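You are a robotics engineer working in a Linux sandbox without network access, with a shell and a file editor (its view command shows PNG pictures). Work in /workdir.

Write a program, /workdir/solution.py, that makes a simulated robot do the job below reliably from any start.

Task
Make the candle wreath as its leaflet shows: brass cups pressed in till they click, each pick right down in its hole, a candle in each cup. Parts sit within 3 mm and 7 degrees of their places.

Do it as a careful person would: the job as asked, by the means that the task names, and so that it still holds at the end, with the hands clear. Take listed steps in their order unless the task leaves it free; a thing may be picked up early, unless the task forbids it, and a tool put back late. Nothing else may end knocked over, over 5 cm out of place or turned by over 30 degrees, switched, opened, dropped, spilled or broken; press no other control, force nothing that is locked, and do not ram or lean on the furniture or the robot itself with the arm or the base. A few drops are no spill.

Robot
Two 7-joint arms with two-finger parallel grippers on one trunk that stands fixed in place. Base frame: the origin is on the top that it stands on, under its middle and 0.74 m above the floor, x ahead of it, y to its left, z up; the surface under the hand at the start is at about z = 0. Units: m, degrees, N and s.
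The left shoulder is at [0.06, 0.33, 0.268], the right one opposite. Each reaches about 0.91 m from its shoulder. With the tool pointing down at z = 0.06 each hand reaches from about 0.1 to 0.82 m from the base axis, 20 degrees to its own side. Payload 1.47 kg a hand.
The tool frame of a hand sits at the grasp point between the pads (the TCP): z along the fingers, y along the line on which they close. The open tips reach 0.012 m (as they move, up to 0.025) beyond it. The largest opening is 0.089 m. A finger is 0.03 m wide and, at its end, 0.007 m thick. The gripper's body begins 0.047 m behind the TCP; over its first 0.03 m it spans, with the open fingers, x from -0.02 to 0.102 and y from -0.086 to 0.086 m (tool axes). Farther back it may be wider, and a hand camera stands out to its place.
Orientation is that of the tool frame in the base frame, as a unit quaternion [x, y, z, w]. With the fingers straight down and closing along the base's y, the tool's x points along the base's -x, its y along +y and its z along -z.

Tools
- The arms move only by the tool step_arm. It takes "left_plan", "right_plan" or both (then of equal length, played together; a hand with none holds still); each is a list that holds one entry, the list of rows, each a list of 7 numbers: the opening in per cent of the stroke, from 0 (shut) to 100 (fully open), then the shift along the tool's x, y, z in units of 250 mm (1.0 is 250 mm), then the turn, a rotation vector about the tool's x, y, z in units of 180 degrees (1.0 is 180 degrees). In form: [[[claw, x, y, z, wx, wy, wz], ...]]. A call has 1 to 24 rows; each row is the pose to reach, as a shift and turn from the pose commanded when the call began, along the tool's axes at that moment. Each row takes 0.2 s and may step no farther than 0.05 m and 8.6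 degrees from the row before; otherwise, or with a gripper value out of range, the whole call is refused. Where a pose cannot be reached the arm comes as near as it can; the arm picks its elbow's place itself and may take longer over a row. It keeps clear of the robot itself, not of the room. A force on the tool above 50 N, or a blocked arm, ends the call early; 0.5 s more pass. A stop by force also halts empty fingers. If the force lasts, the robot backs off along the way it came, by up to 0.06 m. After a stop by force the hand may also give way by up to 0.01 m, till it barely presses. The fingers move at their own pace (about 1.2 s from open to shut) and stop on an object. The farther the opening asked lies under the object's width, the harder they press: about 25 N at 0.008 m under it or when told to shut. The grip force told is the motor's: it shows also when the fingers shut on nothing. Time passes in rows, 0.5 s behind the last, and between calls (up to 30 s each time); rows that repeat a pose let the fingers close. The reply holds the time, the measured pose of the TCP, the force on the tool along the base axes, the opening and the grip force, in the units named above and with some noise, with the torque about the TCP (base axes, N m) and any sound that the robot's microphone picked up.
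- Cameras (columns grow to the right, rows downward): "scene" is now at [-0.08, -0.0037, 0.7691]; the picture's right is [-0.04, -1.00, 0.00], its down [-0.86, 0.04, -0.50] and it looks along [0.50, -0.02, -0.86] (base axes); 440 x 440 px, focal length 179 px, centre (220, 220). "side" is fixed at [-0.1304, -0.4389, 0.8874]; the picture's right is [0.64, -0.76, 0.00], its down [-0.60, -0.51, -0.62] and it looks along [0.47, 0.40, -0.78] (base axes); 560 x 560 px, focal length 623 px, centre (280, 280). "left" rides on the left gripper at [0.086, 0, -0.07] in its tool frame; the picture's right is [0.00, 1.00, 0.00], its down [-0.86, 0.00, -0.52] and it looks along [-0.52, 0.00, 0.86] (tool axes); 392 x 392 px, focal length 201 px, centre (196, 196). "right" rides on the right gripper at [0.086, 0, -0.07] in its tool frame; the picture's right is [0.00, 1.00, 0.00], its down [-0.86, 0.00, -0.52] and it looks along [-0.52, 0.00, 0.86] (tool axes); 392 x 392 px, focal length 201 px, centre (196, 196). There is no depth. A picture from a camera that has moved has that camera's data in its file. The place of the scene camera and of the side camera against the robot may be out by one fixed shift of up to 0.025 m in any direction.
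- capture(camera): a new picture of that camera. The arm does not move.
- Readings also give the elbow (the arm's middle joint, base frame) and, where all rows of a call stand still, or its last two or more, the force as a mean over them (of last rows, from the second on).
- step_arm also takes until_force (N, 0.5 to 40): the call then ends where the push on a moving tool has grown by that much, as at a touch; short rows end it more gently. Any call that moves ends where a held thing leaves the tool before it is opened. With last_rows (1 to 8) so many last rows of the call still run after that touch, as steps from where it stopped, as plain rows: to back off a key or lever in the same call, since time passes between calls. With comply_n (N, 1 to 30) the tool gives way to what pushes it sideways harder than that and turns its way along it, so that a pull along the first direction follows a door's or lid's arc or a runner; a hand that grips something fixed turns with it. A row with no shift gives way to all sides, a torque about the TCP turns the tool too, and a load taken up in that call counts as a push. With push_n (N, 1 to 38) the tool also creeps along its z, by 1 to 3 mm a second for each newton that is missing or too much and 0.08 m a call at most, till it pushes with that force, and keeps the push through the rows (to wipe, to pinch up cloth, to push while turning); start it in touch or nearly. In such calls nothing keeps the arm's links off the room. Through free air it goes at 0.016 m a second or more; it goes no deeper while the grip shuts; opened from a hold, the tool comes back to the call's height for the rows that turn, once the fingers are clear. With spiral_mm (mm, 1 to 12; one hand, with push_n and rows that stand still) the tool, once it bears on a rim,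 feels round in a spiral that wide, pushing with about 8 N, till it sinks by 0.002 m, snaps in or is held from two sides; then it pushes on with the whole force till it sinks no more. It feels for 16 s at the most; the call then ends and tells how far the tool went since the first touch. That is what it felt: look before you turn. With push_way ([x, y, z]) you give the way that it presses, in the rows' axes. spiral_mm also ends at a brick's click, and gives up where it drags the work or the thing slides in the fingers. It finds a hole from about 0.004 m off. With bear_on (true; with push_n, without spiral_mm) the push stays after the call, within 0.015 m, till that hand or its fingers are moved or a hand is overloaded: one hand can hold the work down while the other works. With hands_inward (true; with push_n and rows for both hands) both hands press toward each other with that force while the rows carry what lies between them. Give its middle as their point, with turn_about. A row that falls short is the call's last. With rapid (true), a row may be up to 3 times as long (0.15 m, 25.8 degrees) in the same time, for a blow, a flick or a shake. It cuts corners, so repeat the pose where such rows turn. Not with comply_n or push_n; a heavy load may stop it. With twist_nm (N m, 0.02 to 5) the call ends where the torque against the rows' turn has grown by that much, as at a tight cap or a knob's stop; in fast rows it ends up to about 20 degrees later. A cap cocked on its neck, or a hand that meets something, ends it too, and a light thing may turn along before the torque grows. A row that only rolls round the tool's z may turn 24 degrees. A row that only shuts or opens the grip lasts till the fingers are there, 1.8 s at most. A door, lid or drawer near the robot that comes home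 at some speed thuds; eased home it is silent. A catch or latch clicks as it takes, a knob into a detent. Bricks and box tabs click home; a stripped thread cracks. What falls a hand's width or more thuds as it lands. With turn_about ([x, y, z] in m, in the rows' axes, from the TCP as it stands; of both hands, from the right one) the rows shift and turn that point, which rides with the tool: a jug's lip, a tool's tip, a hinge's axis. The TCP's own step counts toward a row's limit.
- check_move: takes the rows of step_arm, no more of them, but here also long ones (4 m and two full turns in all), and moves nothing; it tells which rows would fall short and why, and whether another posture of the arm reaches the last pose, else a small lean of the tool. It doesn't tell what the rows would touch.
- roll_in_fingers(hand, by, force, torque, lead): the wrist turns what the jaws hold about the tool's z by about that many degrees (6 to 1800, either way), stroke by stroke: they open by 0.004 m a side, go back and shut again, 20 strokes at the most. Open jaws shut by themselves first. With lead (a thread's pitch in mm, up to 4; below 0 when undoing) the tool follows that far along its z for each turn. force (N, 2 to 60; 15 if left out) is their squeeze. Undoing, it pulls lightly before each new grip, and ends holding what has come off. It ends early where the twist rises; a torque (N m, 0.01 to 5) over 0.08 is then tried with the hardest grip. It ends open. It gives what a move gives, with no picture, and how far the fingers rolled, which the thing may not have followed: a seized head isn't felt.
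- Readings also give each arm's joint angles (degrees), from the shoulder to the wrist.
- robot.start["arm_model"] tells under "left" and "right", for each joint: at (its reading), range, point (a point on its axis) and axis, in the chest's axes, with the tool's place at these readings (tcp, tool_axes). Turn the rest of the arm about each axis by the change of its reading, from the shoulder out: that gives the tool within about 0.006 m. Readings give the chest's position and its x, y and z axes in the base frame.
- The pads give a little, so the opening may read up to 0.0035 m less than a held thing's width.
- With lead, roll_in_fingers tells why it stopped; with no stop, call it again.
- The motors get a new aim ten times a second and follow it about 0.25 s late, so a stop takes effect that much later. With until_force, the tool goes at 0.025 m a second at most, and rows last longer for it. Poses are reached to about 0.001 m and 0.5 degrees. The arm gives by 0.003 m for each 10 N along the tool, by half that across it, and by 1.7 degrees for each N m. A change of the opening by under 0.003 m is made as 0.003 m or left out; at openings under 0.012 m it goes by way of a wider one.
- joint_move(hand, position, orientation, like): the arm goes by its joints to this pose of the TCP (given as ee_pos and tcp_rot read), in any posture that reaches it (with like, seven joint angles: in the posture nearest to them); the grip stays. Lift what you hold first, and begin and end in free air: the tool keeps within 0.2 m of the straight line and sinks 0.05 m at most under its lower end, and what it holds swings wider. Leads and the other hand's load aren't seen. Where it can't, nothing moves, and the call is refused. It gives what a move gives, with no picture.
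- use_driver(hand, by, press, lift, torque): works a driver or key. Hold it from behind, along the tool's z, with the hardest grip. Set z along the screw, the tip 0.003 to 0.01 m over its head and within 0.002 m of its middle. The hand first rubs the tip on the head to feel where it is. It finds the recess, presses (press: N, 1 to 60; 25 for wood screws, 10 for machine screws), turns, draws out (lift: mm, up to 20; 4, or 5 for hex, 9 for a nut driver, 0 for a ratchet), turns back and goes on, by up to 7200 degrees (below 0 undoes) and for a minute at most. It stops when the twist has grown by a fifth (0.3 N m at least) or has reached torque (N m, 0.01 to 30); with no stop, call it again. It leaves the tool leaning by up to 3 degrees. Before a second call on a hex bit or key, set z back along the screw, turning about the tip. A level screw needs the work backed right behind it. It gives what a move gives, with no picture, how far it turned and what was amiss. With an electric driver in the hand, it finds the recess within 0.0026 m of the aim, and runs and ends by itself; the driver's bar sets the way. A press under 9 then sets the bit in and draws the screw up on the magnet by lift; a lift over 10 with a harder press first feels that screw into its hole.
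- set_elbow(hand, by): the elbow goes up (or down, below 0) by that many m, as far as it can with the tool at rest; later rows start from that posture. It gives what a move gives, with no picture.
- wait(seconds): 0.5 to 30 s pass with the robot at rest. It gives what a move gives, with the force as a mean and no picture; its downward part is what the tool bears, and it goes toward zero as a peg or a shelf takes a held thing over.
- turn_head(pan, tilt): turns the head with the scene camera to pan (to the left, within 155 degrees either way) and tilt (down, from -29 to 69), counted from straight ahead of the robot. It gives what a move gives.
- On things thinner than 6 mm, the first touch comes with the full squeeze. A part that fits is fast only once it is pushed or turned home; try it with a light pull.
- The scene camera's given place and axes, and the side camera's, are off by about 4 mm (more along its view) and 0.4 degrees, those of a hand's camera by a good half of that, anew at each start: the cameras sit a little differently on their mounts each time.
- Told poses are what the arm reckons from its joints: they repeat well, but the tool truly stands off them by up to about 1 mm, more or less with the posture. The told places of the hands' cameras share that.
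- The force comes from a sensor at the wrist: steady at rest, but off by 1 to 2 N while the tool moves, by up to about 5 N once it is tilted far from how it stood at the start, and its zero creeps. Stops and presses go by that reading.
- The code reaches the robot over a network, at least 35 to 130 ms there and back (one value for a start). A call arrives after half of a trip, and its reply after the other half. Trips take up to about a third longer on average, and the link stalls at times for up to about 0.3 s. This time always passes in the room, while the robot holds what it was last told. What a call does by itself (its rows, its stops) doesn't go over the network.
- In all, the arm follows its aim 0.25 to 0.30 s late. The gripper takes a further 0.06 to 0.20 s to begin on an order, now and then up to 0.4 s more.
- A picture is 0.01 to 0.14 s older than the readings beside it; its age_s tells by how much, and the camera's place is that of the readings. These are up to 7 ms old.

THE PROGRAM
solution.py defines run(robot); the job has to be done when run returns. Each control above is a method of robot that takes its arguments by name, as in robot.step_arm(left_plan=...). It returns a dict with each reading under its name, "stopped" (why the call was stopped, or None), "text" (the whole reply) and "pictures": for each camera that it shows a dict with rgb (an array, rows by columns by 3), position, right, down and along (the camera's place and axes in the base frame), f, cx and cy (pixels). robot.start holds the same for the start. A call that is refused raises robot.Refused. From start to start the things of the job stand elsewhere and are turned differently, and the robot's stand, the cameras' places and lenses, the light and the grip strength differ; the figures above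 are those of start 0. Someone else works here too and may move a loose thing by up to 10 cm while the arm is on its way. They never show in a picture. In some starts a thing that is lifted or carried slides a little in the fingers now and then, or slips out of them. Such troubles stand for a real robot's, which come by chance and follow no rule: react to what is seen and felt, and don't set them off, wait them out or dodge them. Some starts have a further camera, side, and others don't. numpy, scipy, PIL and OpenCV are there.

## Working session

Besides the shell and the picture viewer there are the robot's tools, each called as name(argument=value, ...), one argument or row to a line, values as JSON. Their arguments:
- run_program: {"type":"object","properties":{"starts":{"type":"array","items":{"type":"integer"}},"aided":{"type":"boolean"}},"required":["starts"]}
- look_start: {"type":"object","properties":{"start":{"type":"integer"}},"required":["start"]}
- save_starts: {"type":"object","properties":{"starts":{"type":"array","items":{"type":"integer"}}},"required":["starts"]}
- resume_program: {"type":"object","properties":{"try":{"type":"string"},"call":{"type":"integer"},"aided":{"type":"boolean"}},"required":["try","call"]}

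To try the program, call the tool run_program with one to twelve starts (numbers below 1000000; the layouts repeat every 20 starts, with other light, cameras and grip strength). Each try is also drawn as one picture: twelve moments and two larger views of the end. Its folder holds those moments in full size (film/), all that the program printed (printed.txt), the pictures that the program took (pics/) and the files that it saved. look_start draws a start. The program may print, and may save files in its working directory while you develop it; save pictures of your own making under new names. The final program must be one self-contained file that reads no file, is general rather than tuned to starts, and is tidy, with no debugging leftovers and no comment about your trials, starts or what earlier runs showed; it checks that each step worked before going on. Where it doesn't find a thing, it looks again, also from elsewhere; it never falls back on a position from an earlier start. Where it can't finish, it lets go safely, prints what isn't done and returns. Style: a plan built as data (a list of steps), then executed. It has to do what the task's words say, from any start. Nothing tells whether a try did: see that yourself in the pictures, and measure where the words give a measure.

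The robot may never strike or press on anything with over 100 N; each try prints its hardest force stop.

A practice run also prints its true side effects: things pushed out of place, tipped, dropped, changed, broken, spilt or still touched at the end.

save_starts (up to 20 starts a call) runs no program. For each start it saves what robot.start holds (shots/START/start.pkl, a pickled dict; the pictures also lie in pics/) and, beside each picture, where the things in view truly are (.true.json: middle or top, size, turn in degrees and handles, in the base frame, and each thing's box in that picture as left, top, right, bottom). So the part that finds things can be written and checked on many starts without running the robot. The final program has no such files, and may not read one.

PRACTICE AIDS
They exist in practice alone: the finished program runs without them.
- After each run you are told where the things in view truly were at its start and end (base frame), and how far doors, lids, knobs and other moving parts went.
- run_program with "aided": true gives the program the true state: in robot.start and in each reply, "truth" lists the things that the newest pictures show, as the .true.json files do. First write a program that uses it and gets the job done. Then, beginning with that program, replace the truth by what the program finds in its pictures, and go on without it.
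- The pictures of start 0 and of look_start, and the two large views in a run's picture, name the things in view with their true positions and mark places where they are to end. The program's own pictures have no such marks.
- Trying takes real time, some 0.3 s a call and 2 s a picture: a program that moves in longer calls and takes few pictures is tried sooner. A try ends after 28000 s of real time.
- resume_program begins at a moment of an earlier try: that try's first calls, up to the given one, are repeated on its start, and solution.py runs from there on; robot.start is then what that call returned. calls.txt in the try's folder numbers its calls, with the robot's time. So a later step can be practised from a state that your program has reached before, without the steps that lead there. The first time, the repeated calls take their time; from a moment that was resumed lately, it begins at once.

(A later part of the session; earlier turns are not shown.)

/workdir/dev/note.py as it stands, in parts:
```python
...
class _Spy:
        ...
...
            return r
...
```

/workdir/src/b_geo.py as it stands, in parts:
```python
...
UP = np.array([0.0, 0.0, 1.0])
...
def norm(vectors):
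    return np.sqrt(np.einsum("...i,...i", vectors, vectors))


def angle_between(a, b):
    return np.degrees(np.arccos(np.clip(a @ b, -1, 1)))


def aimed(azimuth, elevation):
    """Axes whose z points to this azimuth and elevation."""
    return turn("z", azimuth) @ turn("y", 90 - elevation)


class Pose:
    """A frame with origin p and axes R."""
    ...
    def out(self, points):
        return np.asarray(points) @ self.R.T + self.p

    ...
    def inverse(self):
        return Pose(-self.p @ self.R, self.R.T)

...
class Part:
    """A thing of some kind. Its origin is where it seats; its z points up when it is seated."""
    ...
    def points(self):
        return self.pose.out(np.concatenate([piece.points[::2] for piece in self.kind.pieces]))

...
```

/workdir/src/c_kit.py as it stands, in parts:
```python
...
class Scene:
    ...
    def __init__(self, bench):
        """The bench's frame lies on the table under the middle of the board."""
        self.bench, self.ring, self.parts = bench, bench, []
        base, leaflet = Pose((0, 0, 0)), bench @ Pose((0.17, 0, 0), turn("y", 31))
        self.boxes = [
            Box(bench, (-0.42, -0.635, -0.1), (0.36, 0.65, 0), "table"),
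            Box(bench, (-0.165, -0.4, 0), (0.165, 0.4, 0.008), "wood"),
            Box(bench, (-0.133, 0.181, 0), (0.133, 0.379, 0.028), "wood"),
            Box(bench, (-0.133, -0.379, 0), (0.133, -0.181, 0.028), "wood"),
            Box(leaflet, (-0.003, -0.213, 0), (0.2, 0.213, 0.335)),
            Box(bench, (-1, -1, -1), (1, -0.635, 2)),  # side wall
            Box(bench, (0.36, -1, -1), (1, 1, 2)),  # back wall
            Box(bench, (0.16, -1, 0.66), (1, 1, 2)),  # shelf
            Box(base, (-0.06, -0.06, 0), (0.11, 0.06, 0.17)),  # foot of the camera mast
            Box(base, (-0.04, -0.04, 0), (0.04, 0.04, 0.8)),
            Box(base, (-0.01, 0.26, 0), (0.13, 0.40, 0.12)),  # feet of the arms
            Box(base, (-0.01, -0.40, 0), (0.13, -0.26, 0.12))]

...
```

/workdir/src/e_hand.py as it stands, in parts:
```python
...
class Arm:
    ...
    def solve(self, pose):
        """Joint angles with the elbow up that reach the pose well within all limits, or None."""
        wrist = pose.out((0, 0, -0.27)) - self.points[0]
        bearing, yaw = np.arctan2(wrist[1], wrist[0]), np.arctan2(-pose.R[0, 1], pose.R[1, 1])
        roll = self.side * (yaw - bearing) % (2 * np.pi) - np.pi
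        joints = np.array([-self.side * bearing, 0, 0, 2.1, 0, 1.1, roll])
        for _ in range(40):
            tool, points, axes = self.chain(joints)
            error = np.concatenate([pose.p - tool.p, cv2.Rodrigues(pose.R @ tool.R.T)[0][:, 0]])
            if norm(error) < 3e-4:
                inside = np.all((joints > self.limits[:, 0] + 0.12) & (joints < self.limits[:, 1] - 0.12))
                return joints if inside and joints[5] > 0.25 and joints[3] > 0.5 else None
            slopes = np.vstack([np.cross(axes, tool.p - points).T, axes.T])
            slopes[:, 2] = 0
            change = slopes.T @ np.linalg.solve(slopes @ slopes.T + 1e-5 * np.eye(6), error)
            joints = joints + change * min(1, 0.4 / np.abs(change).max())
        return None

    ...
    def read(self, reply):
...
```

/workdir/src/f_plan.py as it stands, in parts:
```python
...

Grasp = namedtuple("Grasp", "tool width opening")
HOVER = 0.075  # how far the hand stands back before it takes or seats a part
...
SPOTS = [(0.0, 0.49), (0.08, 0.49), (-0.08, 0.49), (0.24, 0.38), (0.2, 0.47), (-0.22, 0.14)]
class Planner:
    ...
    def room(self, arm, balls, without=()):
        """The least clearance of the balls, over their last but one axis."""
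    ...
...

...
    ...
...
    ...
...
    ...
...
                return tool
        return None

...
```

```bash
        """Poses that show the target from well separated sides, in the order the wrist passes them."""
        options = []
        for yaw in range(0, 360, 24):
            pose = self.viewpoint(arm, target, 0.175, yaw)
            if pose:
                eye = pose.out(CAMERA)
                way = (target - eye) / norm(target - eye)
                hidden = self.scene.cast(eye, way[None], without)[1][0] < norm(target - eye) - 0.01
                options.append((pose, way, hidden + 4 * norm(target - eye)))
        if len(options) < count:
            raise Setback("no room to look at a part")
        best = max(itertools.combinations(options, count), key=lambda group: min(
            norm(a[1] - b[1]) for a, b in itertools.combinations(group, 2)) - sum(o[2] for o in group) / 3)
        poses = sorted((option[0] for option in best), key=lambda pose: arm.solve(pose)[6])
        return poses[::-1] if arm.joints[6] > 0 else poses

    def grasps(self, arm, part, to_seat):
        """Clear grasps of the part, best first; to seat it, the tool lies near its axis."""
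        axis = part.pose.z
        frame = aimed(np.degrees(np.arctan2(axis[1], axis[0])), 90 - angle_between(axis, UP))
        options = []
        skews = range(-MAX_SKEW, MAX_SKEW + 1, 6) if to_seat else range(-174, 181, 6)
        for skew, roll in itertools.product(skews, range(0, 360, 12)):
            axes = frame @ twist(UP * np.radians(roll)) @ twist((0, np.radians(skew), 0)) @ DOWN
            lean = angle_between(-axes[:, 2], UP)
            if lean > MAX_LEAN + 0.5 or part.state == "racked" and abs(skew) > 18:
                continue
            swing = np.abs(axes[:, 0] - arm.tool.R[:, 0]).sum()
            cost = abs(skew) / 20 + (lean / 35) ** 2 + 3 * abs(axes[2, 1]) + 0.05 * swing
            for n, grip in enumerate(part.kind.grips[:1] if to_seat else part.kind.grips):
                options += [(cost + 4 * n + m / 2 + abs(slide) / 0.008 + tight, axes, grip, depth, slide, tight)
                            for m, depth in enumerate(grip.depths) for tight in (0, 1.5)
                            for slide in (0, -0.005, 0.005, -0.009, 0.009)]
        options.sort(key=lambda option: option[0])
        refused = set()
        for start in range(0, len(options), 200):
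            batch = [self.grasp_from(part, *option[1:5], 0.004 if option[5] else 0.008)
                     for option in options[start:start + 200] if id(option[1]) not in refused]
            for grasp in self.clear_grasps(arm, part, batch):
                if id(grasp.tool.R) not in refused:
                    refused.add(id(grasp.tool.R))
                    way = [grasp.tool.shifted(-grasp.tool.z * back) for back in (0, HOVER / 2, HOVER)]
                    if self.reaches(arm, [*way, grasp.tool.shifted(UP * HOVER)], grasp.opening, 0.001, [part]):
                        yield grasp

    @staticmethod
    def grasp_from(part, axes, grip, depth, slide, play):
        centre = part.pose.out(UP * grip.height) + axes @ (slide, 0, depth - fingertip(grip.width))
        return Grasp(Pose(centre, axes), grip.width, grip.width + 2 * play)

    def clear_grasps(self, arm, part, grasps):
        """Those of the grasps in which the hand touches nothing but the place it means to hold."""
        if not grasps:
            return []
        shapes = {size: np.vstack([HAND_BALLS, *map(finger_balls, size)]) for size in {g[1:] for g in grasps}}
        balls = np.array([placed(shapes[grasp[1:]], grasp.tool) for grasp in grasps])
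        widths, openings = np.array([grasp[1:] for grasp in grasps]).T
        clear = self.room(arm, balls, [part]) > (openings - widths) / 4 - 0.0005
        local = part.pose.into(balls[..., :3])
        for piece in part.kind.pieces:
            gaps = piece.distance(local) - balls[..., 3]
            wider = 2 * piece.profile[:, 1].max() > widths + 0.002
            clear &= np.where(wider, gaps.min(1), gaps[:, :len(HAND_BALLS)].min(1)) > 0.0018
        return itertools.compress(grasps, clear)

    def putting(self, arm, part, hold, target, width):
        """The tool's pose that puts the part, held like this, in the target pose, or None."""
        poses = [target @ Pose((0, 0, 0), turn("z", roll)) @ hold.inverse() for roll in np.arange(0, 360, 7.5)]
        poses = [pose for pose in poses if angle_between(-pose.z, UP) < MAX_LEAN + 0.5]
        if not poses:
            return None
        hand = np.vstack([HAND_BALLS, finger_balls(width), finger_balls(width + 0.009)])
        rooms = self.room(arm, np.array([placed(hand, pose) for pose in poses]), [part])
        costs = [-min(room, 0.008) / 0.002 + 3 * abs(pose.R[2, 1]) + 0.1 * norm(pose.R[:, 0] - arm.tool.R[:, 0])
                 for pose, room in zip(poses, rooms)]
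        for n in np.argsort(costs):
            way = [poses[n].shifted(way * HOVER) for way in (0 * UP, UP, -poses[n].z)]
            if rooms[n] > 0.001 and self.reaches(arm, way, width + 0.009, 0.001, [part]):
                return poses[n]
        return None

    def resting_places(self, arm, part):
        """Poses on the free table in which the part would lie still, the best to take it from first."""
        others = [other.centre for other in self.scene.parts if other is not part]
        for elevation, (x, y) in itertools.product(part.kind.rests, SPOTS):
            spot = self.scene.bench.out((x, arm.side * y, 0))
            if all(norm((centre - spot)[:2]) > 0.062 for centre in others):
                for azimuth in (180, -150, 150, -120, 120, -90, 90, -60, 60, -30, 30, 0):
                    lying = Part(part.kind, Pose(spot, aimed(azimuth, elevation)))
                    yield lying.pose.shifted((spot - lying.centre) * (1, 1, 0) - UP * lying.points[:, 2].min())

    def laying(self, arm, part, hold, width, places):
        """The tool's pose that lays the part at the first of the places that suits, or None."""
        for place in places:
            tool = self.putting(arm, part, hold, place, width)
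            if tool and (place.z[2] < 0 or self.can_seat_from(arm, part, place)):
                return tool
        return None

    def can_seat_from(self, arm, part, place):
        pose, state = part.pose, part.state
        part.pose, part.state = place, "loose"
        try:
            return any(self.grasps(arm, part, True))
        finally:
            part.pose, part.state = pose, state

    def grasp_to_seat(self, arm, part, seat):
        for grasp in itertools.islice(self.grasps(arm, part, True), 12):
            if self.putting(arm, part, grasp.tool.inverse() @ part.pose, seat, grasp.width):
                return grasp
        return None

    def grasp_to_lay(self, arm, part):
        places = list(self.resting_places(arm, part))
        grasps = list(itertools.islice(self.grasps(arm, part, False), 8))
        for _, level in itertools.groupby(places, lambda place: round(place.z[2], 2)):
            level = list(level)
            for grasp in grasps:
                if self.laying(arm, part, grasp.tool.inverse() @ part.pose, grasp.width, level):
                    return grasp
        return None


E
cat > src/g_job.py <<'E'
# ---------------------------------------------------------------------------------- the job

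# Where the camera on the ring's left is aimed to see the ring, as (x, y, distance, yaw) ...
RING_VIEWS = [(0, 0.03, 0.23, 270), (0.02, 0, 0.23, 180), (0, -0.04, 0.29, 100), (-0.02, 0, 0.23, 35)]
# ... and to see the rest of that half of the table.
LOOKOUTS = [(0, 0.27, 0.3, 90), (0, 0.36, 0.3, 270), (0, 0.05, 0.3, 180), (-0.16, 0.12, 0.32, 150),
            (0.12, 0.42, 0.32, 30), (-0.12, 0.5, 0.32, 180), (0, 0.1, 0.27, 270), (0.02, 0.1, 0.27, 40),
            (0, 0.25, 0.27, 180), (-0.25, 0.2, 0.36, 180), (0.2, 0.3, 0.34, 60)]
KINDS = list({step.kind.name: step.kind for step in PLAN}.values())


class Job:
    def __init__(self, robot):
        self.robot, self.arms = robot, [Arm(robot, "left"), Arm(robot, "right")]
        self.scene = self.planner = None
        self.done = {}  # for each finished step's number, its part

    # Moving

    def travel(self, arm, goal):
        for pose, joints in self.planner.route(arm, goal):
            arm.jump(pose, joints)

    def park(self, arm):
        home = self.planner.home(arm)
        if norm(arm.tool.p - home.p) > 0.01:
            self.travel(arm, home)

    def arm_for(self, point):
        """The arm on this point's side, with the other one out of its way."""
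        arm, other = self.arms if self.scene.bench.into(point)[1] > 0 else self.arms[::-1]
        self.park(other)
        return arm

    def look_at(self, arm, x, y, distance, yaw):
        target = self.scene.bench.out((x, arm.side * y, 0.03))
        for change in (0, 20, -20, 45, -45):
            pose = self.planner.viewpoint(arm, target, distance, arm.side * (yaw + change))
            if pose:
                self.travel(arm, pose)
                return arm.look()
        return None

    # Finding the ring and the parts

    def pictures_of_table(self):
        """The first pictures, and then new ones with the hands and the head turned about."""
        yield self.robot.start["pictures"].values()
        for angle in (35, -70):
            for arm in self.arms:
                arm.line(Pose(arm.aim.p + UP * 0.03, turn("z", arm.side * angle) @ arm.aim.R), force=10)
            if "head pan, tilt" in self.robot.start:
                self.robot.turn_head(pan=np.sign(angle) * 20.0, tilt=60.0)
            yield [self.robot.capture(camera=name)["pictures"][name] for name in self.robot.start["pictures"]]

    def find_bench(self):
        for pictures in self.pictures_of_table():
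            found = [find_ring(View(picture), (0.4, 0), 0.35, range(-45, 46, 5)) for picture in pictures]
            score, bench = max(found, key=lambda sighting: sighting[0])
            if score > 0.4:
                return bench
        raise Setback("the ring isn't to be seen")

    def survey(self):
        self.scene = Scene(self.find_bench())
        self.planner = Planner(self.scene, self.arms)
        self.scene.parts = self.racked_parts()  # to keep clear of, till the racks have been seen
        for arm in self.arms:
            self.park(arm)
        rings = []
        for arm in self.arms:
            views, result = [], None
            for extra in (0, 0.04):
                if not result:
                    views += [self.look_at(arm, x, y, distance + extra, yaw) for x, y, distance, yaw in RING_VIEWS]
                    result = calibrate([view for view in views if view], self.scene.ring)
            if not result:
                raise Setback(f"the {arm.name} camera can't make out the ring's marks")
            arm.camera_error, arm.white, ring = result
            rings.append(ring)
            self.park(arm)
        yaw = np.mean([np.degrees(np.arctan2(ring.R[1, 0], ring.R[0, 0])) for ring in rings])
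        self.scene = self.planner.scene = Scene(Pose(np.mean([ring.p for ring in rings], 0), turn("z", yaw)))
        self.scene.parts = self.racked_parts()
        views = {}
        for arm in self.arms:
            views[arm] = [view for lookout in LOOKOUTS[:2] if (view := self.look_at(arm, *lookout))]
            self.park(arm)
        self.scene.parts = [part for part in self.scene.parts if self.shows(part, sum(views.values(), []))]
        for arm in self.arms[::-1]:
            self.take_stock(views[arm], [])
        if self.missing():
            self.search(self.scene.bench.p)

    def racked_parts(self):
        return [Part(kind, Pose(self.scene.bench.out((x, side * y, z))), "racked")
                for side in (1, -1) for kind, (x, y, z) in RACK]

    def shows(self, part, views):
        """Whether the part stands in its pose in the near views that have a say."""
        near = [view for view in views if norm(view.camera.p - part.centre) < 0.45]
        matches = [match(part.kind, part.pose, [Patch(view, self.scene, part)]) for view in near]
        scores = [quality.score for quality in matches if quality.seen > 0.4]
        return bool(scores) and np.mean(scores) > 0.55

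    def missing(self):
        return [kind for kind in KINDS if sum(part.kind is kind for part in self.scene.parts)
                < sum(step.kind is kind for step in PLAN)]

    def search(self, near):
        """Look over the table, the nearest places first, till no part is missing."""
        lookouts = sorted(itertools.product(self.arms, LOOKOUTS), key=lambda pair: norm(
            self.scene.bench.out((pair[1][0], pair[0].side * pair[1][1], 0)) - near))
        examined = []
        for arm, lookout in lookouts:
            if self.missing():
                self.park(self.arms[1 - self.arms.index(arm)])
                arm.set_jaws(STROKE)
                view = self.look_at(arm, *lookout)
                self.take_stock([view] if view else [], examined)

    def take_stock(self, views, examined):
        """Look closely at whatever in these views has the colour of a missing part."""
        for view in views:
            patch = Patch(view, self.scene) if self.missing() else None
            for colour in {kind.pieces[0].colour for kind in self.missing()}:
                for point in blobs(patch, colour, self.scene):
                    kinds = [kind for kind in self.missing() if kind.pieces[0].colour == colour]
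                    known = [part.centre for part in self.scene.parts if part.kind.pieces[0].colour == colour]
                    if kinds and all(norm((point - other)[:2]) > 0.025 for other in examined + known):
                        examined.append(point)
                        self.examine(point, kinds)

    def examine(self, point, kinds):
        """Look at a point from three sides, and add the part of these kinds that lies there, if any."""
        arm = self.arm_for(point)
        arm.set_jaws(STROKE)
        views = []
        for pose in self.planner.viewpoints(arm, point):
            self.travel(arm, pose)
            views.append(arm.look())
        fits = [(kind, *fit_loose(kind, point, views, self.scene)) for kind in kinds]
        kind, pose, quality, _ = max(fits, key=lambda result: result[3])
        NOTE("examine", kind.name, pose, quality)
        if quality.score < 0.6 or quality.seen < 0.5:
            return None
        part = Part(kind, pose)
        sockets = [other.pose for other in self.racked_parts()] + [self.scene.seat(step) for step in PLAN]
        if any(norm(socket.p - pose.p) < 0.006 and angle_between(pose.z, UP) < 15 for socket in sockets):
            part.state, part.pose = "racked", Pose(pose.p)
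        self.scene.parts.append(part)
        return part

    # Handling a part

    def pick_up(self, arm, part, grasp):
        """Look at the part once more from just before the grasp, take it and lift it."""
        hold = grasp.tool.inverse() @ part.pose
        self.travel(arm, grasp.tool.shifted(-grasp.tool.z * HOVER))
        arm.set_jaws(grasp.opening)
        patches = [Patch(arm.look(), self.scene, part)]
        spreads = ((0.0015, 0.0015, 0), (0, 0, 0)) if part.state == "racked" else ((0.001, 0.001, 0.0004), (1, 1, 1))
        pose = fit(part.kind, part.pose, patches, *spreads)
        quality = match(part.kind, pose, patches)
        NOTE("pick", part, pose, quality, patches[0].view)
        if quality.score < 0.6 or norm(pose.p - part.pose.p) > 0.004:
            raise Setback(f"the {part.kind.name} isn't where it was")
        part.pose = pose
        tool = Pose(pose.p - grasp.tool.R @ hold.p, grasp.tool.R)
        arm.line(tool.shifted(-tool.z * 0.045))
        if arm.line(tool, 0.004, force=5):
            raise Setback(f"the fingers met something on their way to the {part.kind.name}")
        arm.set_jaws(0)
        NOTE("grip", arm, part)
        if not -0.005 < arm.opening - grasp.width < 0.003:
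            raise Setback(f"the fingers didn't close on the {part.kind.name}")
        arm.take(part)
        arm.hold.p[1] -= (arm.hold.out(UP * part.kind.pieces[0].height))[1] * 0.8
        arm.line(arm.aim.shifted(UP * (0.085 if part.state == "racked" else 0.06)), 0.008)

    def look_in_hand(self, arm, view):
        """Bring the held part's pose in the hand up to date."""
        part, across = arm.part, arm.tool.R[:, 1]
        axes = np.column_stack([np.cross(across, UP), across, UP])
        patches = [Patch(view, self.scene, part)]
        pose = fit(part.kind, part.pose, patches, (0.0005, 0.0004, 0.004), (1, 2, 0), axes)
        quality = match(part.kind, pose, patches)
        NOTE("hand", arm, part, pose, quality, view)
        if quality.score > 0.5:
            part.pose, arm.hold = pose, arm.tool.inverse() @ pose

    def lay_down(self, arm):
        """Lay the held part on the free table, and see how it came to lie."""
        part = arm.part
        tool = self.planner.laying(arm, part, arm.hold, arm.width, self.planner.resting_places(arm, part))
        if not tool:
            raise Setback(f"no place to lay the {part.kind.name}")
        self.travel(arm, tool.shifted(UP * 0.05))
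        arm.line(tool.shifted(UP * 0.012), 0.004, force=4) or arm.line(tool.shifted(UP * -0.005), 0.001, force=2.5)
        NOTE("lay", arm, part, tool)
        arm.let_go(arm.width + 0.012)
        arm.line(arm.aim.shifted(-tool.z * HOVER), 0.008)
        self.scene.parts.remove(part)
        self.examine(part.centre, [part.kind])

    def find_seat(self, view, step, part):
        """Where the step's part is to seat, as this view shows it; the ring may have shifted."""
        seat = self.scene.seat(step)
        if step.kind is CANDLE:
            cup = self.done[PLAN.index(Step(CUP, step.hole))]
            patches = [Patch(view, self.scene, cup)]
            pose = fit(CUP, cup.pose, patches, (0.003, 0.003, 0))
            point = pose.p if match(CUP, pose, patches).score > 0.6 else None
        else:
            point = find_mark(view, self.scene, step.hole)
        NOTE("seat", step, seat, point, view)
        if point is not None and norm((point - seat.p)[:2]) < 0.008:
            self.scene.ring = self.scene.ring.shifted((point - seat.p) * (1, 1, 0))
            for number, other in self.done.items():
                other.pose = self.scene.seat(PLAN[number])
        return self.scene.seat(step)

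    def insert(self, arm, step):
        """Carry the held part to its hole, feel it in, and let go."""
        part, sink = arm.part, step.kind.sink
        tool = self.planner.putting(arm, part, arm.hold, self.scene.seat(step), arm.width)
        if not tool:
            raise Setback(f"no room to seat the {part.kind.name}")
        self.travel(arm, tool.shifted(UP * (HOVER + 0.01)))
        view = arm.look()
        self.look_in_hand(arm, view)
        seat = self.find_seat(view, step, part)
        upright = Rotation.align_vectors([UP], [part.pose.z])[0].as_matrix() @ arm.tool.R
        tool = Pose(seat.p - upright @ arm.hold.p, upright)
        across = upright[:, 1]
        along = np.cross(across, UP)
        for a, b in [(0, 0), (1, 0), (-1, 0), (0, 1), (0, -1), (2, 0), (-2, 0)]:
            aim = tool.shifted(0.002 * (a * along + b * across))
            arm.line(aim.shifted(UP * (sink + 0.005)), force=6 if a == b == 0 else None)
            arm.line(aim.shifted(UP * -0.006), 0.0012, force=4)
            height = part.pose.p[2] - seat.p[2]
            NOTE("touch", arm, part, height)
            if height < sink / 2:
                break
            arm.line(arm.aim.shifted(UP * 0.005))
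        else:
            raise Setback(f"the {part.kind.name} didn't find its hole")
        arm.sounds.clear()
        if step.kind is CUP:
            for force in (18, 12):
                if "snap" not in "".join(arm.sounds):
                    arm.line(arm.aim.shifted(UP * -0.012), 0.001, force=force)
                    NOTE("press", arm, part, part.pose.p[2] - seat.p[2])
        arm.let_go(arm.width + 0.009)
        arm.line(arm.aim.shifted(-tool.z * HOVER), 0.008)
        part.pose = seat
        return "snap" in "".join(arm.sounds)

    def check_seated(self, arm, part):
        patches = [Patch(arm.look(), self.scene, part)]
        pose = fit(part.kind, part.pose, patches, (0.0005, 0.0005, 0.005))
        quality = match(part.kind, pose, patches)
        NOTE("check", part, pose, quality, patches[0].view)
        if quality.score < 0.6 or abs(pose.p[2] - part.pose.p[2]) > 0.004:
            raise Setback(f"the {part.kind.name} doesn't sit right")

    def recover(self, part):
        """After a setback: empty the hands, lift them, and find the part again."""
        for arm in self.arms:
            if arm.part and arm.opening > arm.width - 0.006:
                arm.line(arm.aim.shifted(UP * 0.05), force=10)
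                return self.lay_down(arm)
            if arm.part:
                arm.part = None
            if norm(arm.tool.p - self.planner.home(arm).p) > 0.01:
                arm.set_jaws(min(arm.opening + 0.01, STROKE))
                arm.line(arm.aim.shifted(-arm.tool.z * 0.05), 0.008, force=10)
        if part in self.scene.parts:
            self.scene.parts.remove(part)
        self.search(part.centre if part else self.scene.bench.p)

    def attempt(self, number, part):
        """Bring the part home, or at least into a pose from which that can be done."""
        step = PLAN[number]
        arm = self.arm_for(part.centre)
        grasp = self.planner.grasp_to_seat(arm, part, self.scene.seat(step))
        if not grasp:
            return self.lay_aside(part)
        self.pick_up(arm, part, grasp)
        clicked = self.insert(arm, step)
        self.check_seated(arm, part)
        if step.kind is CUP and not clicked:
            print("NO CLICK")
        part.state, self.done[number] = "placed", part

    def lay_aside(self, part):
        arm = self.arm_for(part.centre)
        grasp = self.planner.grasp_to_lay(arm, part)
        if not grasp:
            raise Setback(f"no way to take the {part.kind.name}")
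        self.pick_up(arm, part, grasp)
        self.lay_down(arm)

    def execute(self, number):
        step = PLAN[number]
        for _ in range(8):
            free = [part for part in self.scene.parts if part.kind is step.kind and part.state != "placed"]
            part = min(free, key=lambda part: norm(part.centre - self.scene.seat(step).p), default=None)
            try:
                if not part:
                    raise Setback(f"no {step.kind.name} is in sight")
                self.attempt(number, part)
            except (Setback, self.robot.Refused) as trouble:
                print(f"Step {number + 1}: {trouble}.")
                self.recover(part)
            if number in self.done:
                return


def run(robot):
    job = Job(robot)
    NOTE("start", job)
    job.survey()
    for part in list(job.scene.parts):
        if part.state == "loose" and part.kind is not CUP:
            job.lay_aside(part)
    for number in range(len(PLAN)):
        NOTE("step", number)
        job.execute(number)
    for arm in job.arms:
        job.park(arm)
    NOTE("end")
E
python - <<'E'
s=open('/workdir/src/d_vis.py').read()
s=s.replace('''    pose = max(poses, key=lambda pose: sum(patch.gain(kind, pose) for patch in patches))
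''','''    gains = [sum(patch.gain(kind, pose) * patch.stride ** 2 for patch in patches) for pose in poses]
    pose = poses[np.argmax(gains)]
''').replace("    return pose, match(kind, pose, patches)\n","    return pose, match(kind, pose, patches), max(gains)\n").replace("lies near this point in any way, and how well it matches.","lies near this point in any way, its match and how much it explains.")
open('/workdir/src/d_vis.py','w').write(s)
E
cat > dev/note.py <<'E'


# ---- development log
import time as _time, os as _os
_S = {'n': 0, 'ims': []}
def _mm(v): return '(' + ' '.join('%.1f' % x for x in np.array(v) * 1e3) + ')'
def _ae(z): return 'az%d el%.1f' % (np.degrees(np.arctan2(z[1], z[0])), np.degrees(np.arcsin(np.clip(z[2], -1, 1))))
def _draw(view, kind, pose, tag, size=200):
    c = view.project(pose.out(np.array([0, 0, kind.pieces[0].height * 0.6]))); dist = norm(pose.p - view.camera.p)
    half = int((0.06 if kind.name == 'candle' else 0.042) * view.focal / dist); m = np.round(c)
    im = cv2.getRectSubPix(view.rgb, (2 * half + 1, 2 * half + 1), (float(m[0]), float(m[1]))); k = size / (2 * half + 1)
    im = cv2.resize((255 * np.clip(im / 255., 0, 1) ** 0.7).astype(np.uint8), (size, size), interpolation=cv2.INTER_CUBIC)
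    for pc in kind.pieces:
        uv = (view.project(pose.out(pc.points)) - m + half + .5) * k - .5
        cv2.polylines(im, [cv2.convexHull((uv * 16).astype(np.int32))], True, (255, 0, 255), 1, cv2.LINE_AA, 4)
    cv2.putText(im, '%s %s' % (_S.get('step', ''), tag), (2, 12), 0, 0.45, (255, 0, 0)); _S['ims'].append(im)
def _truth(part):
    T = [t for t in _S.get('truth') or [] if t['name'].split()[-2:][0] in part.kind.name or part.kind.name in t['name']]
    if not T: return ''
    c = part.pose.out(UP * {'candle': 0.046, 'sunflower pick': 0.011}.get(part.kind.name, 0.0168))
    t = min(T, key=lambda t: norm(np.array(t['centre']) - c))
    return ' TRUE-est %s tilt %s' % (_mm(np.array(t['centre']) - c), t.get('tilt'))
def _save():
    ims = _S['ims']
    for n in range(0, len(ims), 40):
        b = ims[n:n + 40]; b = b + [b[0] * 0] * (-len(b) % 8)
        cv2.imwrite('fits%d.png' % (n // 40), np.vstack([np.hstack(b[i:i + 8]) for i in range(0, len(b), 8)])[..., ::-1])
class _Spy:
    def __init__(s, r): s._r = r
    def __getattr__(s, k):
        f = getattr(s._r, k)
        if k in ('start', 'Refused'): return f
        def g(**kw):
            _S['n'] += 1
            r = f(**kw); _S['t'] = r.get('t', _S.get('t')); _S['last'] = r if 't' in r and k != 'capture' else _S.get('last')
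            if k == 'capture': _S['truth'] = r.get('truth')
            if r.get('heard') or (r.get('stopped') and kw.get('until_force', 99) > 4.5): LOG('   !', k, kw.get('until_force'), 'heard', r.get('heard'), 'stopped', str(r.get('stopped'))[:110])
            return r
        return g
def LOG(*a):
    with open('log.txt', 'a') as f: print('[%d %.0f]' % (_S['n'], _S.get('t') or 0), *a, file=f)
def NOTE(what, *a):
    job = _S.get('job'); B = job.scene.bench if job and job.scene else None
    F = lambda arm: _S['last'][arm.name + '_ft_force']
    if what == 'start': _S['job'] = a[0]
    elif what == 'step': _S['step'] = a[0]; LOG('== step', a[0], PLAN[a[0]].kind.name, PLAN[a[0]].hole)
    elif what == 'examine':
        LOG('examine', a[0].name, _mm(B.into(a[1].p)), _ae(a[1].z), '%.2f %.2f' % a[2])
        for v in a[3]: _draw(v, a[0], a[1], 'examine')
    elif what in ('pick', 'check'):
        LOG(what, a[0].state, _mm(B.into(a[1].p)), 'moved', _mm(a[1].p - a[0].pose.p), '%.2f %.2f' % a[2], _truth(Part(a[0].kind, a[1]))); _draw(a[3], a[0].kind, a[1], what)
    elif what == 'grip': LOG('grip', a[0].name, 'opening', a[0].opening, 'skew %.0f lean %.0f' % (angle_between(-a[0].tool.z, a[1].pose.z), angle_between(-a[0].tool.z, UP)), 'F', F(a[0]))
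    elif what == 'hand':
        LOG('hand', 'moved', _mm(a[0].tool.R.T @ (a[2].out(UP * a[1].kind.pieces[0].height) - a[1].centre)), 'tilt %.1f' % angle_between(a[2].z, a[1].pose.z), '%.2f %.2f' % a[3], 'op', a[0].opening, _truth(Part(a[1].kind, a[2]))); _draw(a[4], a[1].kind, a[2], what)
    elif what == 'seat': LOG('seat', None if a[2] is None else _mm((a[2] - a[1].p)[:2]))
    elif what in ('touch', 'press'): LOG(what, 'height %.1f' % (a[2] * 1e3), 'F', F(a[0]), bool(_S['last']['stopped']))
    elif what == 'lay': LOG('lay', _mm(B.into(a[1].pose.p)), _ae(a[1].pose.z), 'off %.1f' % ((a[0].tool.p - a[2].p)[2] * 1e3), 'lean %.0f' % angle_between(-a[0].tool.z, UP), 'F', F(a[0]))
    elif what == 'end': LOG('end', sorted(job.done))
    else: LOG(what, *a)
_run = run
_print = print
def print(*a, **k):
    if 'file' not in k: LOG('PRINT', *a)
    _print(*a, **k)
def run(robot):
    try: _run(_Spy(robot))
    except Exception:
        import traceback; LOG(traceback.format_exc()); raise
    finally: _save()
E
sed -i 's/NOTE("examine", kind.name, pose, quality)/NOTE("examine", kind, pose, quality, views)/' src/g_job.py
cat > build.sh <<'E'
#!/bin/bash
# dev build: with the development log; "final": without
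cd /workdir
if [ "$1" = final ]; then cat src/*.py | grep -v '^ *NOTE(' > solution.py; else cat src/*.py dev/note.py $1 > solution.py; fi
python -c "import ast;ast.parse(open('solution.py').read())" && wc -l solution.py
E
chmod +x build.sh; ./build.sh
cat > dev/t18.py <<'E'
from ds import *
globals().update(G:=load('abcdef'))
class R: pass
def setup(s,C):
    r=R(); r.start=pickle.load(open(f'/workdir/shots/{s}/start.pkl','rb')); arms=[Arm(r,'left'),Arm(r,'right')]
    sc=Scene(Pose(C)); P=Planner(sc,arms)
    sc.parts=[Part(k,Pose(sc.bench.out((x,sd*y,z))),'racked') for sd in (1,-1) for k,(x,y,z) in RACK]
    return sc,P,arms
def go(a,route):
    a.joints=route[-1][1]; a.tool=a.aim=route[-1][0]
def desc(g,part): return g and 'skew %.0f lean %.0f roll %.0f w %.0f play %.0f'%(angle_between(-g.tool.z,part.pose.z),angle_between(-g.tool.z,UP),np.degrees(np.arcsin(g.tool.R[2,1])),g.width*1e3,(g.opening-g.width)*500)
if __name__=='__main__':
  for f,loose in [(FILES[1],[(CUP,(81,415,19),84,-12),(CUP,(-39,426,19),93,-12),(CUP,(52.7,-419,19),-98,-12),(CUP,(-60,-415,19),-90,-12),(SUNFLOWER,(61.5,-169,15),20,21)]),(FILES[3],[(BOXWOOD,(-110,161,16),-88,20),(CUP,(-39,407,12),0,90),(CUP,(80,-411,14),-90,35),(CANDLE,(50,-470,11),100,0)])]:
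    C=pickle.load(open(f,'rb'))['C']; s=int(f.split('start')[1].split('/')[0]); sc,P,arms=setup(s,C); print(s,C)
    sc.parts=[p for p in sc.parts if p.kind is not CUP]
    for a in arms: t=time.time(); r=P.route(a,P.home(a)); go(a,r); print('home',len(r),np.degrees(a.joints).round(),round(time.time()-t,2))
    L=[Part(k,Pose(C+np.array(p)/1e3,aimed(az,el))) for k,p,az,el in loose]; sc.parts+=L
    for part in L+sc.parts[:8:2]:
        a=arms[0] if part.pose.p[1]>C[1] else arms[1]; t=time.time()
        step=[st for st in PLAN if st.kind is part.kind][0]
        g=P.grasp_to_seat(a,part,sc.seat(step)); print(part.kind.name,a.name,'direct',desc(g,part),round(time.time()-t,1)); t=time.time()
        if part.state=='loose' and part.pose.z[2]<0.5:
            g=P.grasp_to_lay(a,part); print('     lay',desc(g,part),round(time.time()-t,1)); t=time.time()
            if g:
                hold=g.tool.inverse()@part.pose; tool=P.laying(a,part,hold,g.width,P.resting_places(a,part)); q=tool@hold
                print('     at',(q.p-C)*1e3,azel(q.z),'lean',angle_between(-tool.z,UP).round(),np.degrees(a.solve(tool)).round(),round(time.time()-t,1))
                old=part.pose; part.pose=q; g=P.grasp_to_seat(a,part,sc.seat(step)); print('     then',desc(g,part),g and np.degrees(a.solve(g.tool)).round()); part.pose=old
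    t=time.time(); print([np.degrees(arms[1].solve(p)[6]).round() for p in P.viewpoints(arms[1],C+(0.05,-0.43,0.016))],time.time()-t)
E
python dev/t18.py
```

```text
1299 solution.py
1 [0.38 0.04 0.  ]
home 1 [-15. -29.   0. 137.   0.  72. -15.] 0.02
home 1 [ -3. -31.   0. 139.   0.  72.  -3.] 0.01
brass cup left direct None 0.0
     lay skew 90 lean 12 roll 0 w 29 play 8 0.3
     at [  8.42 490.    11.96] (180, np.float64(50.0)) lean 50.0 [-21.  40.   0. 100. -16.  88. 167.] 0.1
     then skew 6 lean 34 roll 0 w 29 play 8 [ -34.    2.    0.  156.  110.   19. -140.]
brass cup left direct None 0.0
     lay skew 90 lean 12 roll 0 w 29 play 8 0.7
     at [  8.42 490.    11.96] (180, np.float64(50.0)) lean 50.0 [-21.  40.   0. 100. -16.  88. 167.] 0.1
     then skew 6 lean 34 roll 0 w 29 play 8 [ -34.    2.    0.  156.  110.   19. -140.]
brass cup right direct None 0.0
     lay skew 90 lean 12 roll 0 w 29 play 8 0.8
     at [   7.29 -485.79   11.96] (-150, np.float64(50.0)) lean 50.0 [ -4.  31.   0. 117. -26.  78. 162.] 0.1
     then skew 12 lean 28 roll 0 w 29 play 8 [ -28.   -3.    0.  160.   74.   25. -127.]
brass cup right direct None 0.0
     lay skew 90 lean 12 roll 0 w 29 play 8 0.8
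     at [   7.29 -485.79   11.96] (-150, np.float64(50.0)) lean 50.0 [ -4.  31.   0. 117. -26.  78. 162.] 0.1
     then skew 12 lean 28 roll 0 w 29 play 8 [ -28.   -3.    0.  160.   74.   25. -127.]
sunflower pick right direct skew 42 lean 33 roll -22 w 39 play 4 1.3
     lay skew 60 lean 23 roll 22 w 39 play 4 4.3
     at [  29.6  -490.      7.69] (180, np.float64(20.0)) lean 13.0 [-23.  -2.   0. 158.  34.  20. 129.] 0.3
     then skew 42 lean 30 roll -11 w 39 play 8 [ -23.   -2.    0.  159.   94.   18. -106.]
boxwood pick left direct skew 6 lean 6 roll 0 w 37 play 8 0.2
eucalyptus pick left direct skew 0 lean 0 roll 0 w 37 play 8 0.1
sunflower pick left direct skew 0 lean 0 roll 0 w 39 play 8 0.1
candle left direct skew 0 lean 0 roll 0 w 22 play 8 0.1
[np.float64(-117.0), np.float64(2.0), np.float64(121.0)] 0.07768368721008301
18 [0.38 0.08 0.  ]
home 1 [-23. -25.   0. 134.  -0.  71. -23.] 0.01
home 1 [  6. -31.   0. 138.  -0.  72.   6.] 0.02
boxwood pick left direct skew 42 lean 28 roll 0 w 37 play 8 0.2
     lay skew 60 lean 10 roll 0 w 37 play 8 0.3
     at [ 29.13 490.     7.9 ] (180, np.float64(20.0)) lean 10.0 [-37.   7.   0. 149.  21.  17. 123.] 0.1
     then skew 42 lean 28 roll 0 w 37 play 8 [ -38.    7.    0.  150.   88.   17. -122.]
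brass cup left direct skew 0 lean 0 roll 0 w 29 play 8 0.1
brass cup right direct skew 36 lean 21 roll -10 w 29 play 4 1.4
candle right direct None 0.3
     lay None 6.2
boxwood pick left direct skew 6 lean 6 roll 0 w 37 play 8 0.2
eucalyptus pick left direct skew 0 lean 0 roll 0 w 37 play 8 0.1
sunflower pick left direct skew 0 lean 0 roll 0 w 39 play 8 0.1
candle left direct skew 0 lean 0 roll 0 w 22 play 8 0.1
[np.float64(129.0), np.float64(10.0), np.float64(-110.0)] 0.06711983680725098
```

```bash
cd /workdir; python - <<'E'
s=open('src/f_plan.py').read()
a=s.index('    def resting_places(')
s=s[:a]+'''    def laying(self, arm, part, hold, width, elevations):
        """The tool's pose that lays the part on the free table, well placed to be taken anew, or None."""
        others = [other.centre for other in self.scene.parts if other is not part]
        for elevation, (x, y) in itertools.product(elevations, SPOTS):
            spot, options = self.scene.bench.out((x, arm.side * y, 0)), []
            if any(norm((centre - spot)[:2]) < 0.062 for centre in others):
                continue
            for azimuth in range(0, 360, 30):
                lying = Part(part.kind, Pose(spot, aimed(azimuth, elevation)))
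                lying.pose.p += (spot - lying.centre) * (1, 1, 0) - UP * lying.points[:, 2].min()
                tool = self.putting(arm, part, hold, lying.pose, width)
                again = tool and next(self.grasps(arm, lying, elevation >= 0, [part]), None)
                if again:
                    options.append((again.cost + (angle_between(-tool.z, UP) / 50) ** 2, tool))
            if options:
                return min(options, key=lambda option: option[0])[1]
        return None

    def grasp_to_seat(self, arm, part, seat):
        for grasp in itertools.islice(self.grasps(arm, part, True), 12):
            if self.putting(arm, part, grasp.tool.inverse() @ part.pose, seat, grasp.width):
                return grasp
        return None

    def grasp_to_lay(self, arm, part):
        grasps = list(itertools.islice(self.grasps(arm, part, False), 6))
        for elevation, grasp in itertools.product(part.kind.rests, grasps):
            if self.laying(arm, part, grasp.tool.inverse() @ part.pose, grasp.width, [elevation]):
                return grasp
        return None


'''
s=s.replace('"tool width opening")','"tool width opening cost")').replace('def grasps(self, arm, part, to_seat):','def grasps(self, arm, part, to_seat, without=()):')
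s=s.replace('''        options = []
        skews''','''        options, without = [], [part, *without]
        skews''')
s=s.replace('self.grasp_from(part, *option[1:5], 0.004 if option[5] else 0.008)','self.grasp_from(part, *option[:5], 0.004 if option[5] else 0.008)')
s=s.replace('def grasp_from(part, axes,','def grasp_from(part, cost, axes,').replace('grip.width + 2 * play)','grip.width + 2 * play, cost)')
s=s.replace('self.clear_grasps(arm, part, batch)','self.clear_grasps(arm, part, batch, without)').replace('grasp.opening, 0.001, [part]):','grasp.opening, 0.001, without):')
s=s.replace('def clear_grasps(self, arm, part, grasps):','def clear_grasps(self, arm, part, grasps, without):').replace('self.room(arm, balls, [part]) >','self.room(arm, balls, without) >')
s=s.replace('{g[1:] for g in grasps}','{g[1:3] for g in grasps}').replace('shapes[grasp[1:]]','shapes[grasp[1:3]]').replace('[grasp[1:] for grasp in grasps]','[grasp[1:3] for grasp in grasps]')
open('src/f_plan.py','w').write(s)
s=open('src/e_hand.py').read().replace('joints[5] > 0.25','joints[5] > 0.4'); open('src/e_hand.py','w').write(s)
s=open('src/c_kit.py').read().replace('0.40, 0.12))','0.40, 0.33))').replace('-0.26, 0.12))','-0.26, 0.33))').replace('# feet of the arms','# shoulders'); open('src/c_kit.py','w').write(s)
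s=open('src/g_job.py').read().replace('arm.width, self.planner.resting_places(arm, part))','arm.width, part.kind.rests)'); open('src/g_job.py','w').write(s)
s=open('dev/t18.py').read().replace('P.resting_places(a,part)','part.kind.rests').replace('(50,-470,11),100','(-100,-470,11),30').replace('L+sc.parts[:8:2]','L'); open('dev/t18.py','w').write(s)
E
python dev/t18.py; ./build.sh
```

```text
1 [0.38 0.04 0.  ]
home 1 [-15. -29.   0. 137.   0.  72. -15.] 0.01
home 1 [ -3. -31.   0. 139.   0.  72.  -3.] 0.01
brass cup left direct None 0.0
     lay skew 90 lean 12 roll 0 w 29 play 8 1.0
     at [  7.29 485.79  11.96] (150, np.float64(50.0)) lean 50.0 [-12.  32.   0. 115. -32.  77. 158.] 0.8
     then skew 6 lean 34 roll 0 w 29 play 8 [ -44.    5.    0.  151.   70.   35. -138.]
brass cup left direct None 0.0
     lay skew 90 lean 12 roll 0 w 29 play 8 1.3
     at [  7.29 485.79  11.96] (150, np.float64(50.0)) lean 50.0 [-12.  32.   0. 115. -32.  77. 158.] 0.8
     then skew 6 lean 34 roll 0 w 29 play 8 [ -44.    5.    0.  151.   70.   35. -138.]
brass cup right direct None 0.0
     lay skew 90 lean 12 roll 0 w 29 play 8 0.8
     at [   7.29 -485.79   11.96] (-150, np.float64(50.0)) lean 50.0 [ -4.  31.   0. 117. -26.  78. 162.] 0.3
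     then skew 12 lean 28 roll 0 w 29 play 8 [ -28.   -3.    0.  160.   74.   25. -127.]
brass cup right direct None 0.0
     lay skew 90 lean 12 roll 0 w 29 play 8 0.8
     at [   7.29 -485.79   11.96] (-150, np.float64(50.0)) lean 50.0 [ -4.  31.   0. 117. -26.  78. 162.] 0.4
     then skew 12 lean 28 roll 0 w 29 play 8 [ -28.   -3.    0.  160.   74.   25. -127.]
sunflower pick right direct skew 42 lean 33 roll -22 w 39 play 4 1.1
     lay skew 60 lean 23 roll 22 w 39 play 4 7.1
     at [ -29.6  -490.      7.69] (0, np.float64(20.0)) lean 10.0 [-19.   5.   0. 146.  -7.  38. -12.] 4.2
     then skew 42 lean 28 roll 0 w 39 play 8 [-16.  18.   0. 129.  -9.  60. -10.]
[np.float64(-117.0), np.float64(2.0), np.float64(121.0)] 0.07535839080810547
18 [0.38 0.08 0.  ]
home 1 [-23. -25.   0. 134.  -0.  71. -23.] 0.01
home 1 [  6. -31.   0. 138.  -0.  72.   6.] 0.02
boxwood pick left direct skew 42 lean 28 roll 0 w 37 play 8 0.2
     lay skew 48 lean 22 roll 0 w 37 play 8 1.3
     at [-29.13 490.     7.9 ] (0, np.float64(20.0)) lean 22.0 [-32.  19.   0. 126. -14.  55. -22.] 1.0
     then skew 42 lean 28 roll 0 w 37 play 8 [-30.  25.   0. 118. -15.  62. -20.]
brass cup left direct skew 0 lean 0 roll 0 w 29 play 8 0.1
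brass cup right direct skew 36 lean 19 roll 0 w 29 play 8 0.3
candle right direct None 0.3
     lay skew 84 lean 6 roll 0 w 22 play 8 2.8
     at [  26.6  -536.07   11.  ] (120, np.float64(0.0)) lean 10.0 [  -8.   -1.    0.  157.  -21.   28. -110.] 2.1
     then skew 42 lean 48 roll 0 w 22 play 4 [ 13.   2.   0. 164. -93.  45. 160.]
[np.float64(129.0), np.float64(10.0), np.float64(-110.0)] 0.0710906982421875
1288 solution.py
```

```bash
cd /workdir; python - <<'E'
s=open('src/f_plan.py').read()
s=s.replace('''            cost = abs(skew) / 20 + (lean / 35) ** 2 + 3 * abs(axes[2, 1]) + 0.05 * swing
''','''            cost = (skew / (25 if to_seat else 60)) ** 2 + (lean / 40) ** 2 + 3 * abs(axes[2, 1]) + 0.05 * swing
''')
open('src/f_plan.py','w').write(s)
E
./build.sh
```

```text
1288 solution.py
```

run_program(
  starts=[0],
  aided=true,
)

```text
start 0: the program crashed; ended at 818 s after 470 calls; force stops 0; side effects: advent pompom1 is still touched; picture: runs/006_start0/film.png
truly, at the start (base frame, m): red candle middle [0.435, -0.295, 0.055], turned -90.0 degrees; boxwood pick middle [0.225, -0.295, 0.045], turned -90.0 degrees; sunflower pick middle [0.365, -0.225, 0.039], turned -90.0 degrees; eucalyptus pick middle [0.295, -0.295, 0.045], turned -90.0 degrees; red candle middle [0.435, -0.225, 0.055], turned -90.0 degrees; boxwood pick middle [0.225, -0.225, 0.045], turned -90.0 degrees; check pompom pick middle [0.365, -0.295, 0.045], turned -90.0 degrees; eucalyptus pick middle [0.295, -0.225, 0.045], turned -90.0 degrees; red candle middle [0.435, 0.265, 0.055], turned -90.0 degrees; boxwood pick middle [0.225, 0.265, 0.045], turned -90.0 degrees; sunflower pick middle [0.365, 0.195, 0.039], turned -90.0 degrees; eucalyptus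 pick middle [0.295, 0.265, 0.045], turned -90.0 degrees; red candle middle [0.435, 0.195, 0.055], turned -90.0 degrees; boxwood pick middle [0.225, 0.195, 0.045], turned -90.0 degrees; check pompom pick middle [0.365, 0.265, 0.045], turned -90.0 degrees; eucalyptus pick middle [0.295, 0.195, 0.045], turned -90.0 degrees
truly, at the end (base frame, m): red candle middle [0.435, -0.295, 0.055], turned -90.0 degrees; boxwood pick middle [0.433, -0.057, 0.049], turned -45.0 degrees; sunflower pick middle [0.219, -0.014, 0.043], turned -172.0 degrees; eucalyptus pick middle [0.372, -0.117, 0.049], turned -83.0 degrees; red candle middle [0.435, -0.225, 0.055], turned -90.0 degrees; boxwood pick middle [0.287, -0.117, 0.049], turned -90.0 degrees; check pompom pick middle [0.365, -0.295, 0.045], turned -90.0 degrees; eucalyptus pick middle [0.227, -0.057, 0.049], turned -90.0 degrees; red candle middle [0.435, 0.265, 0.055], turned -90.0 degrees; boxwood pick middle [0.228, 0.029, 0.049], turned -53.0 degrees; sunflower pick middle [0.441, -0.015, 0.043], turned -8.0 degrees; eucalyptus pick middle [0.288, 0.088, 0.049], turned -60.0 degrees; red candle middle [0.435, 0.195, 0.055], turned -90.0 degrees; boxwood pick middle [0.372, 0.088, 0.049], turned -97.0 degrees; check pompom pick middle [0.332, 0.097, 0.121], turned -103.0 degrees; eucalyptus pick middle [0.432, 0.028, 0.049], turned -120.0 degrees
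Step 2: the brass cup didn't find its hole.
Step 3: the fingers didn't close on the brass cup.
Step 3: the fingers didn't close on the brass cup.
Step 3: the fingers didn't close on the brass cup.
Step 3: the fingers didn't close on the brass cup.
Step 3: the fingers didn't close on the brass cup.
Step 3: the fingers didn't close on the brass cup.
Step 3: the fingers didn't close on the brass cup.
Step 3: the fingers didn't close on the brass cup.
Step 15: the pompom pick didn't find its hole.
Traceback (most recent call last):
  File "solution.py", line 1199, in execute
    self.attempt(number, part)
    ~~~~~~~~~~~~^^^^^^^^^^^^^^
  File "solution.py", line 1177, in attempt
    clicked = self.insert(arm, step)
  File "solution.py", line 1134, in insert
    raise Setback(f"the {part.kind.name} didn't find its hole")
<run_path>.Setback: the pompom pick didn't find its hole

During handling of the above exception, another exception occurred:

Traceback (most recent call last):
  File "solution.py", line 1285, in run
    try: _run(_Spy(robot))
         ~~~~^^^^^^^^^^^^^
  File "solution.py", line 1216, in run
    job.execute(number)
    ~~~~~~~~~~~^^^^^^^^
  File "solution.py", line 1202, in execute
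    self.recover(part)
    ~~~~~~~~~~~~^^^^^^
  File "solution.py", line 1159, in recover
    return self.lay_down(arm)
           ~~~~~~~~~~~~~^^^^^
  File "solution.py", line 1084, in lay_down
    raise Setback(f"no place to lay the {part.kind.name}")
<run_path>.Setback: no place to lay the pompom pick
```

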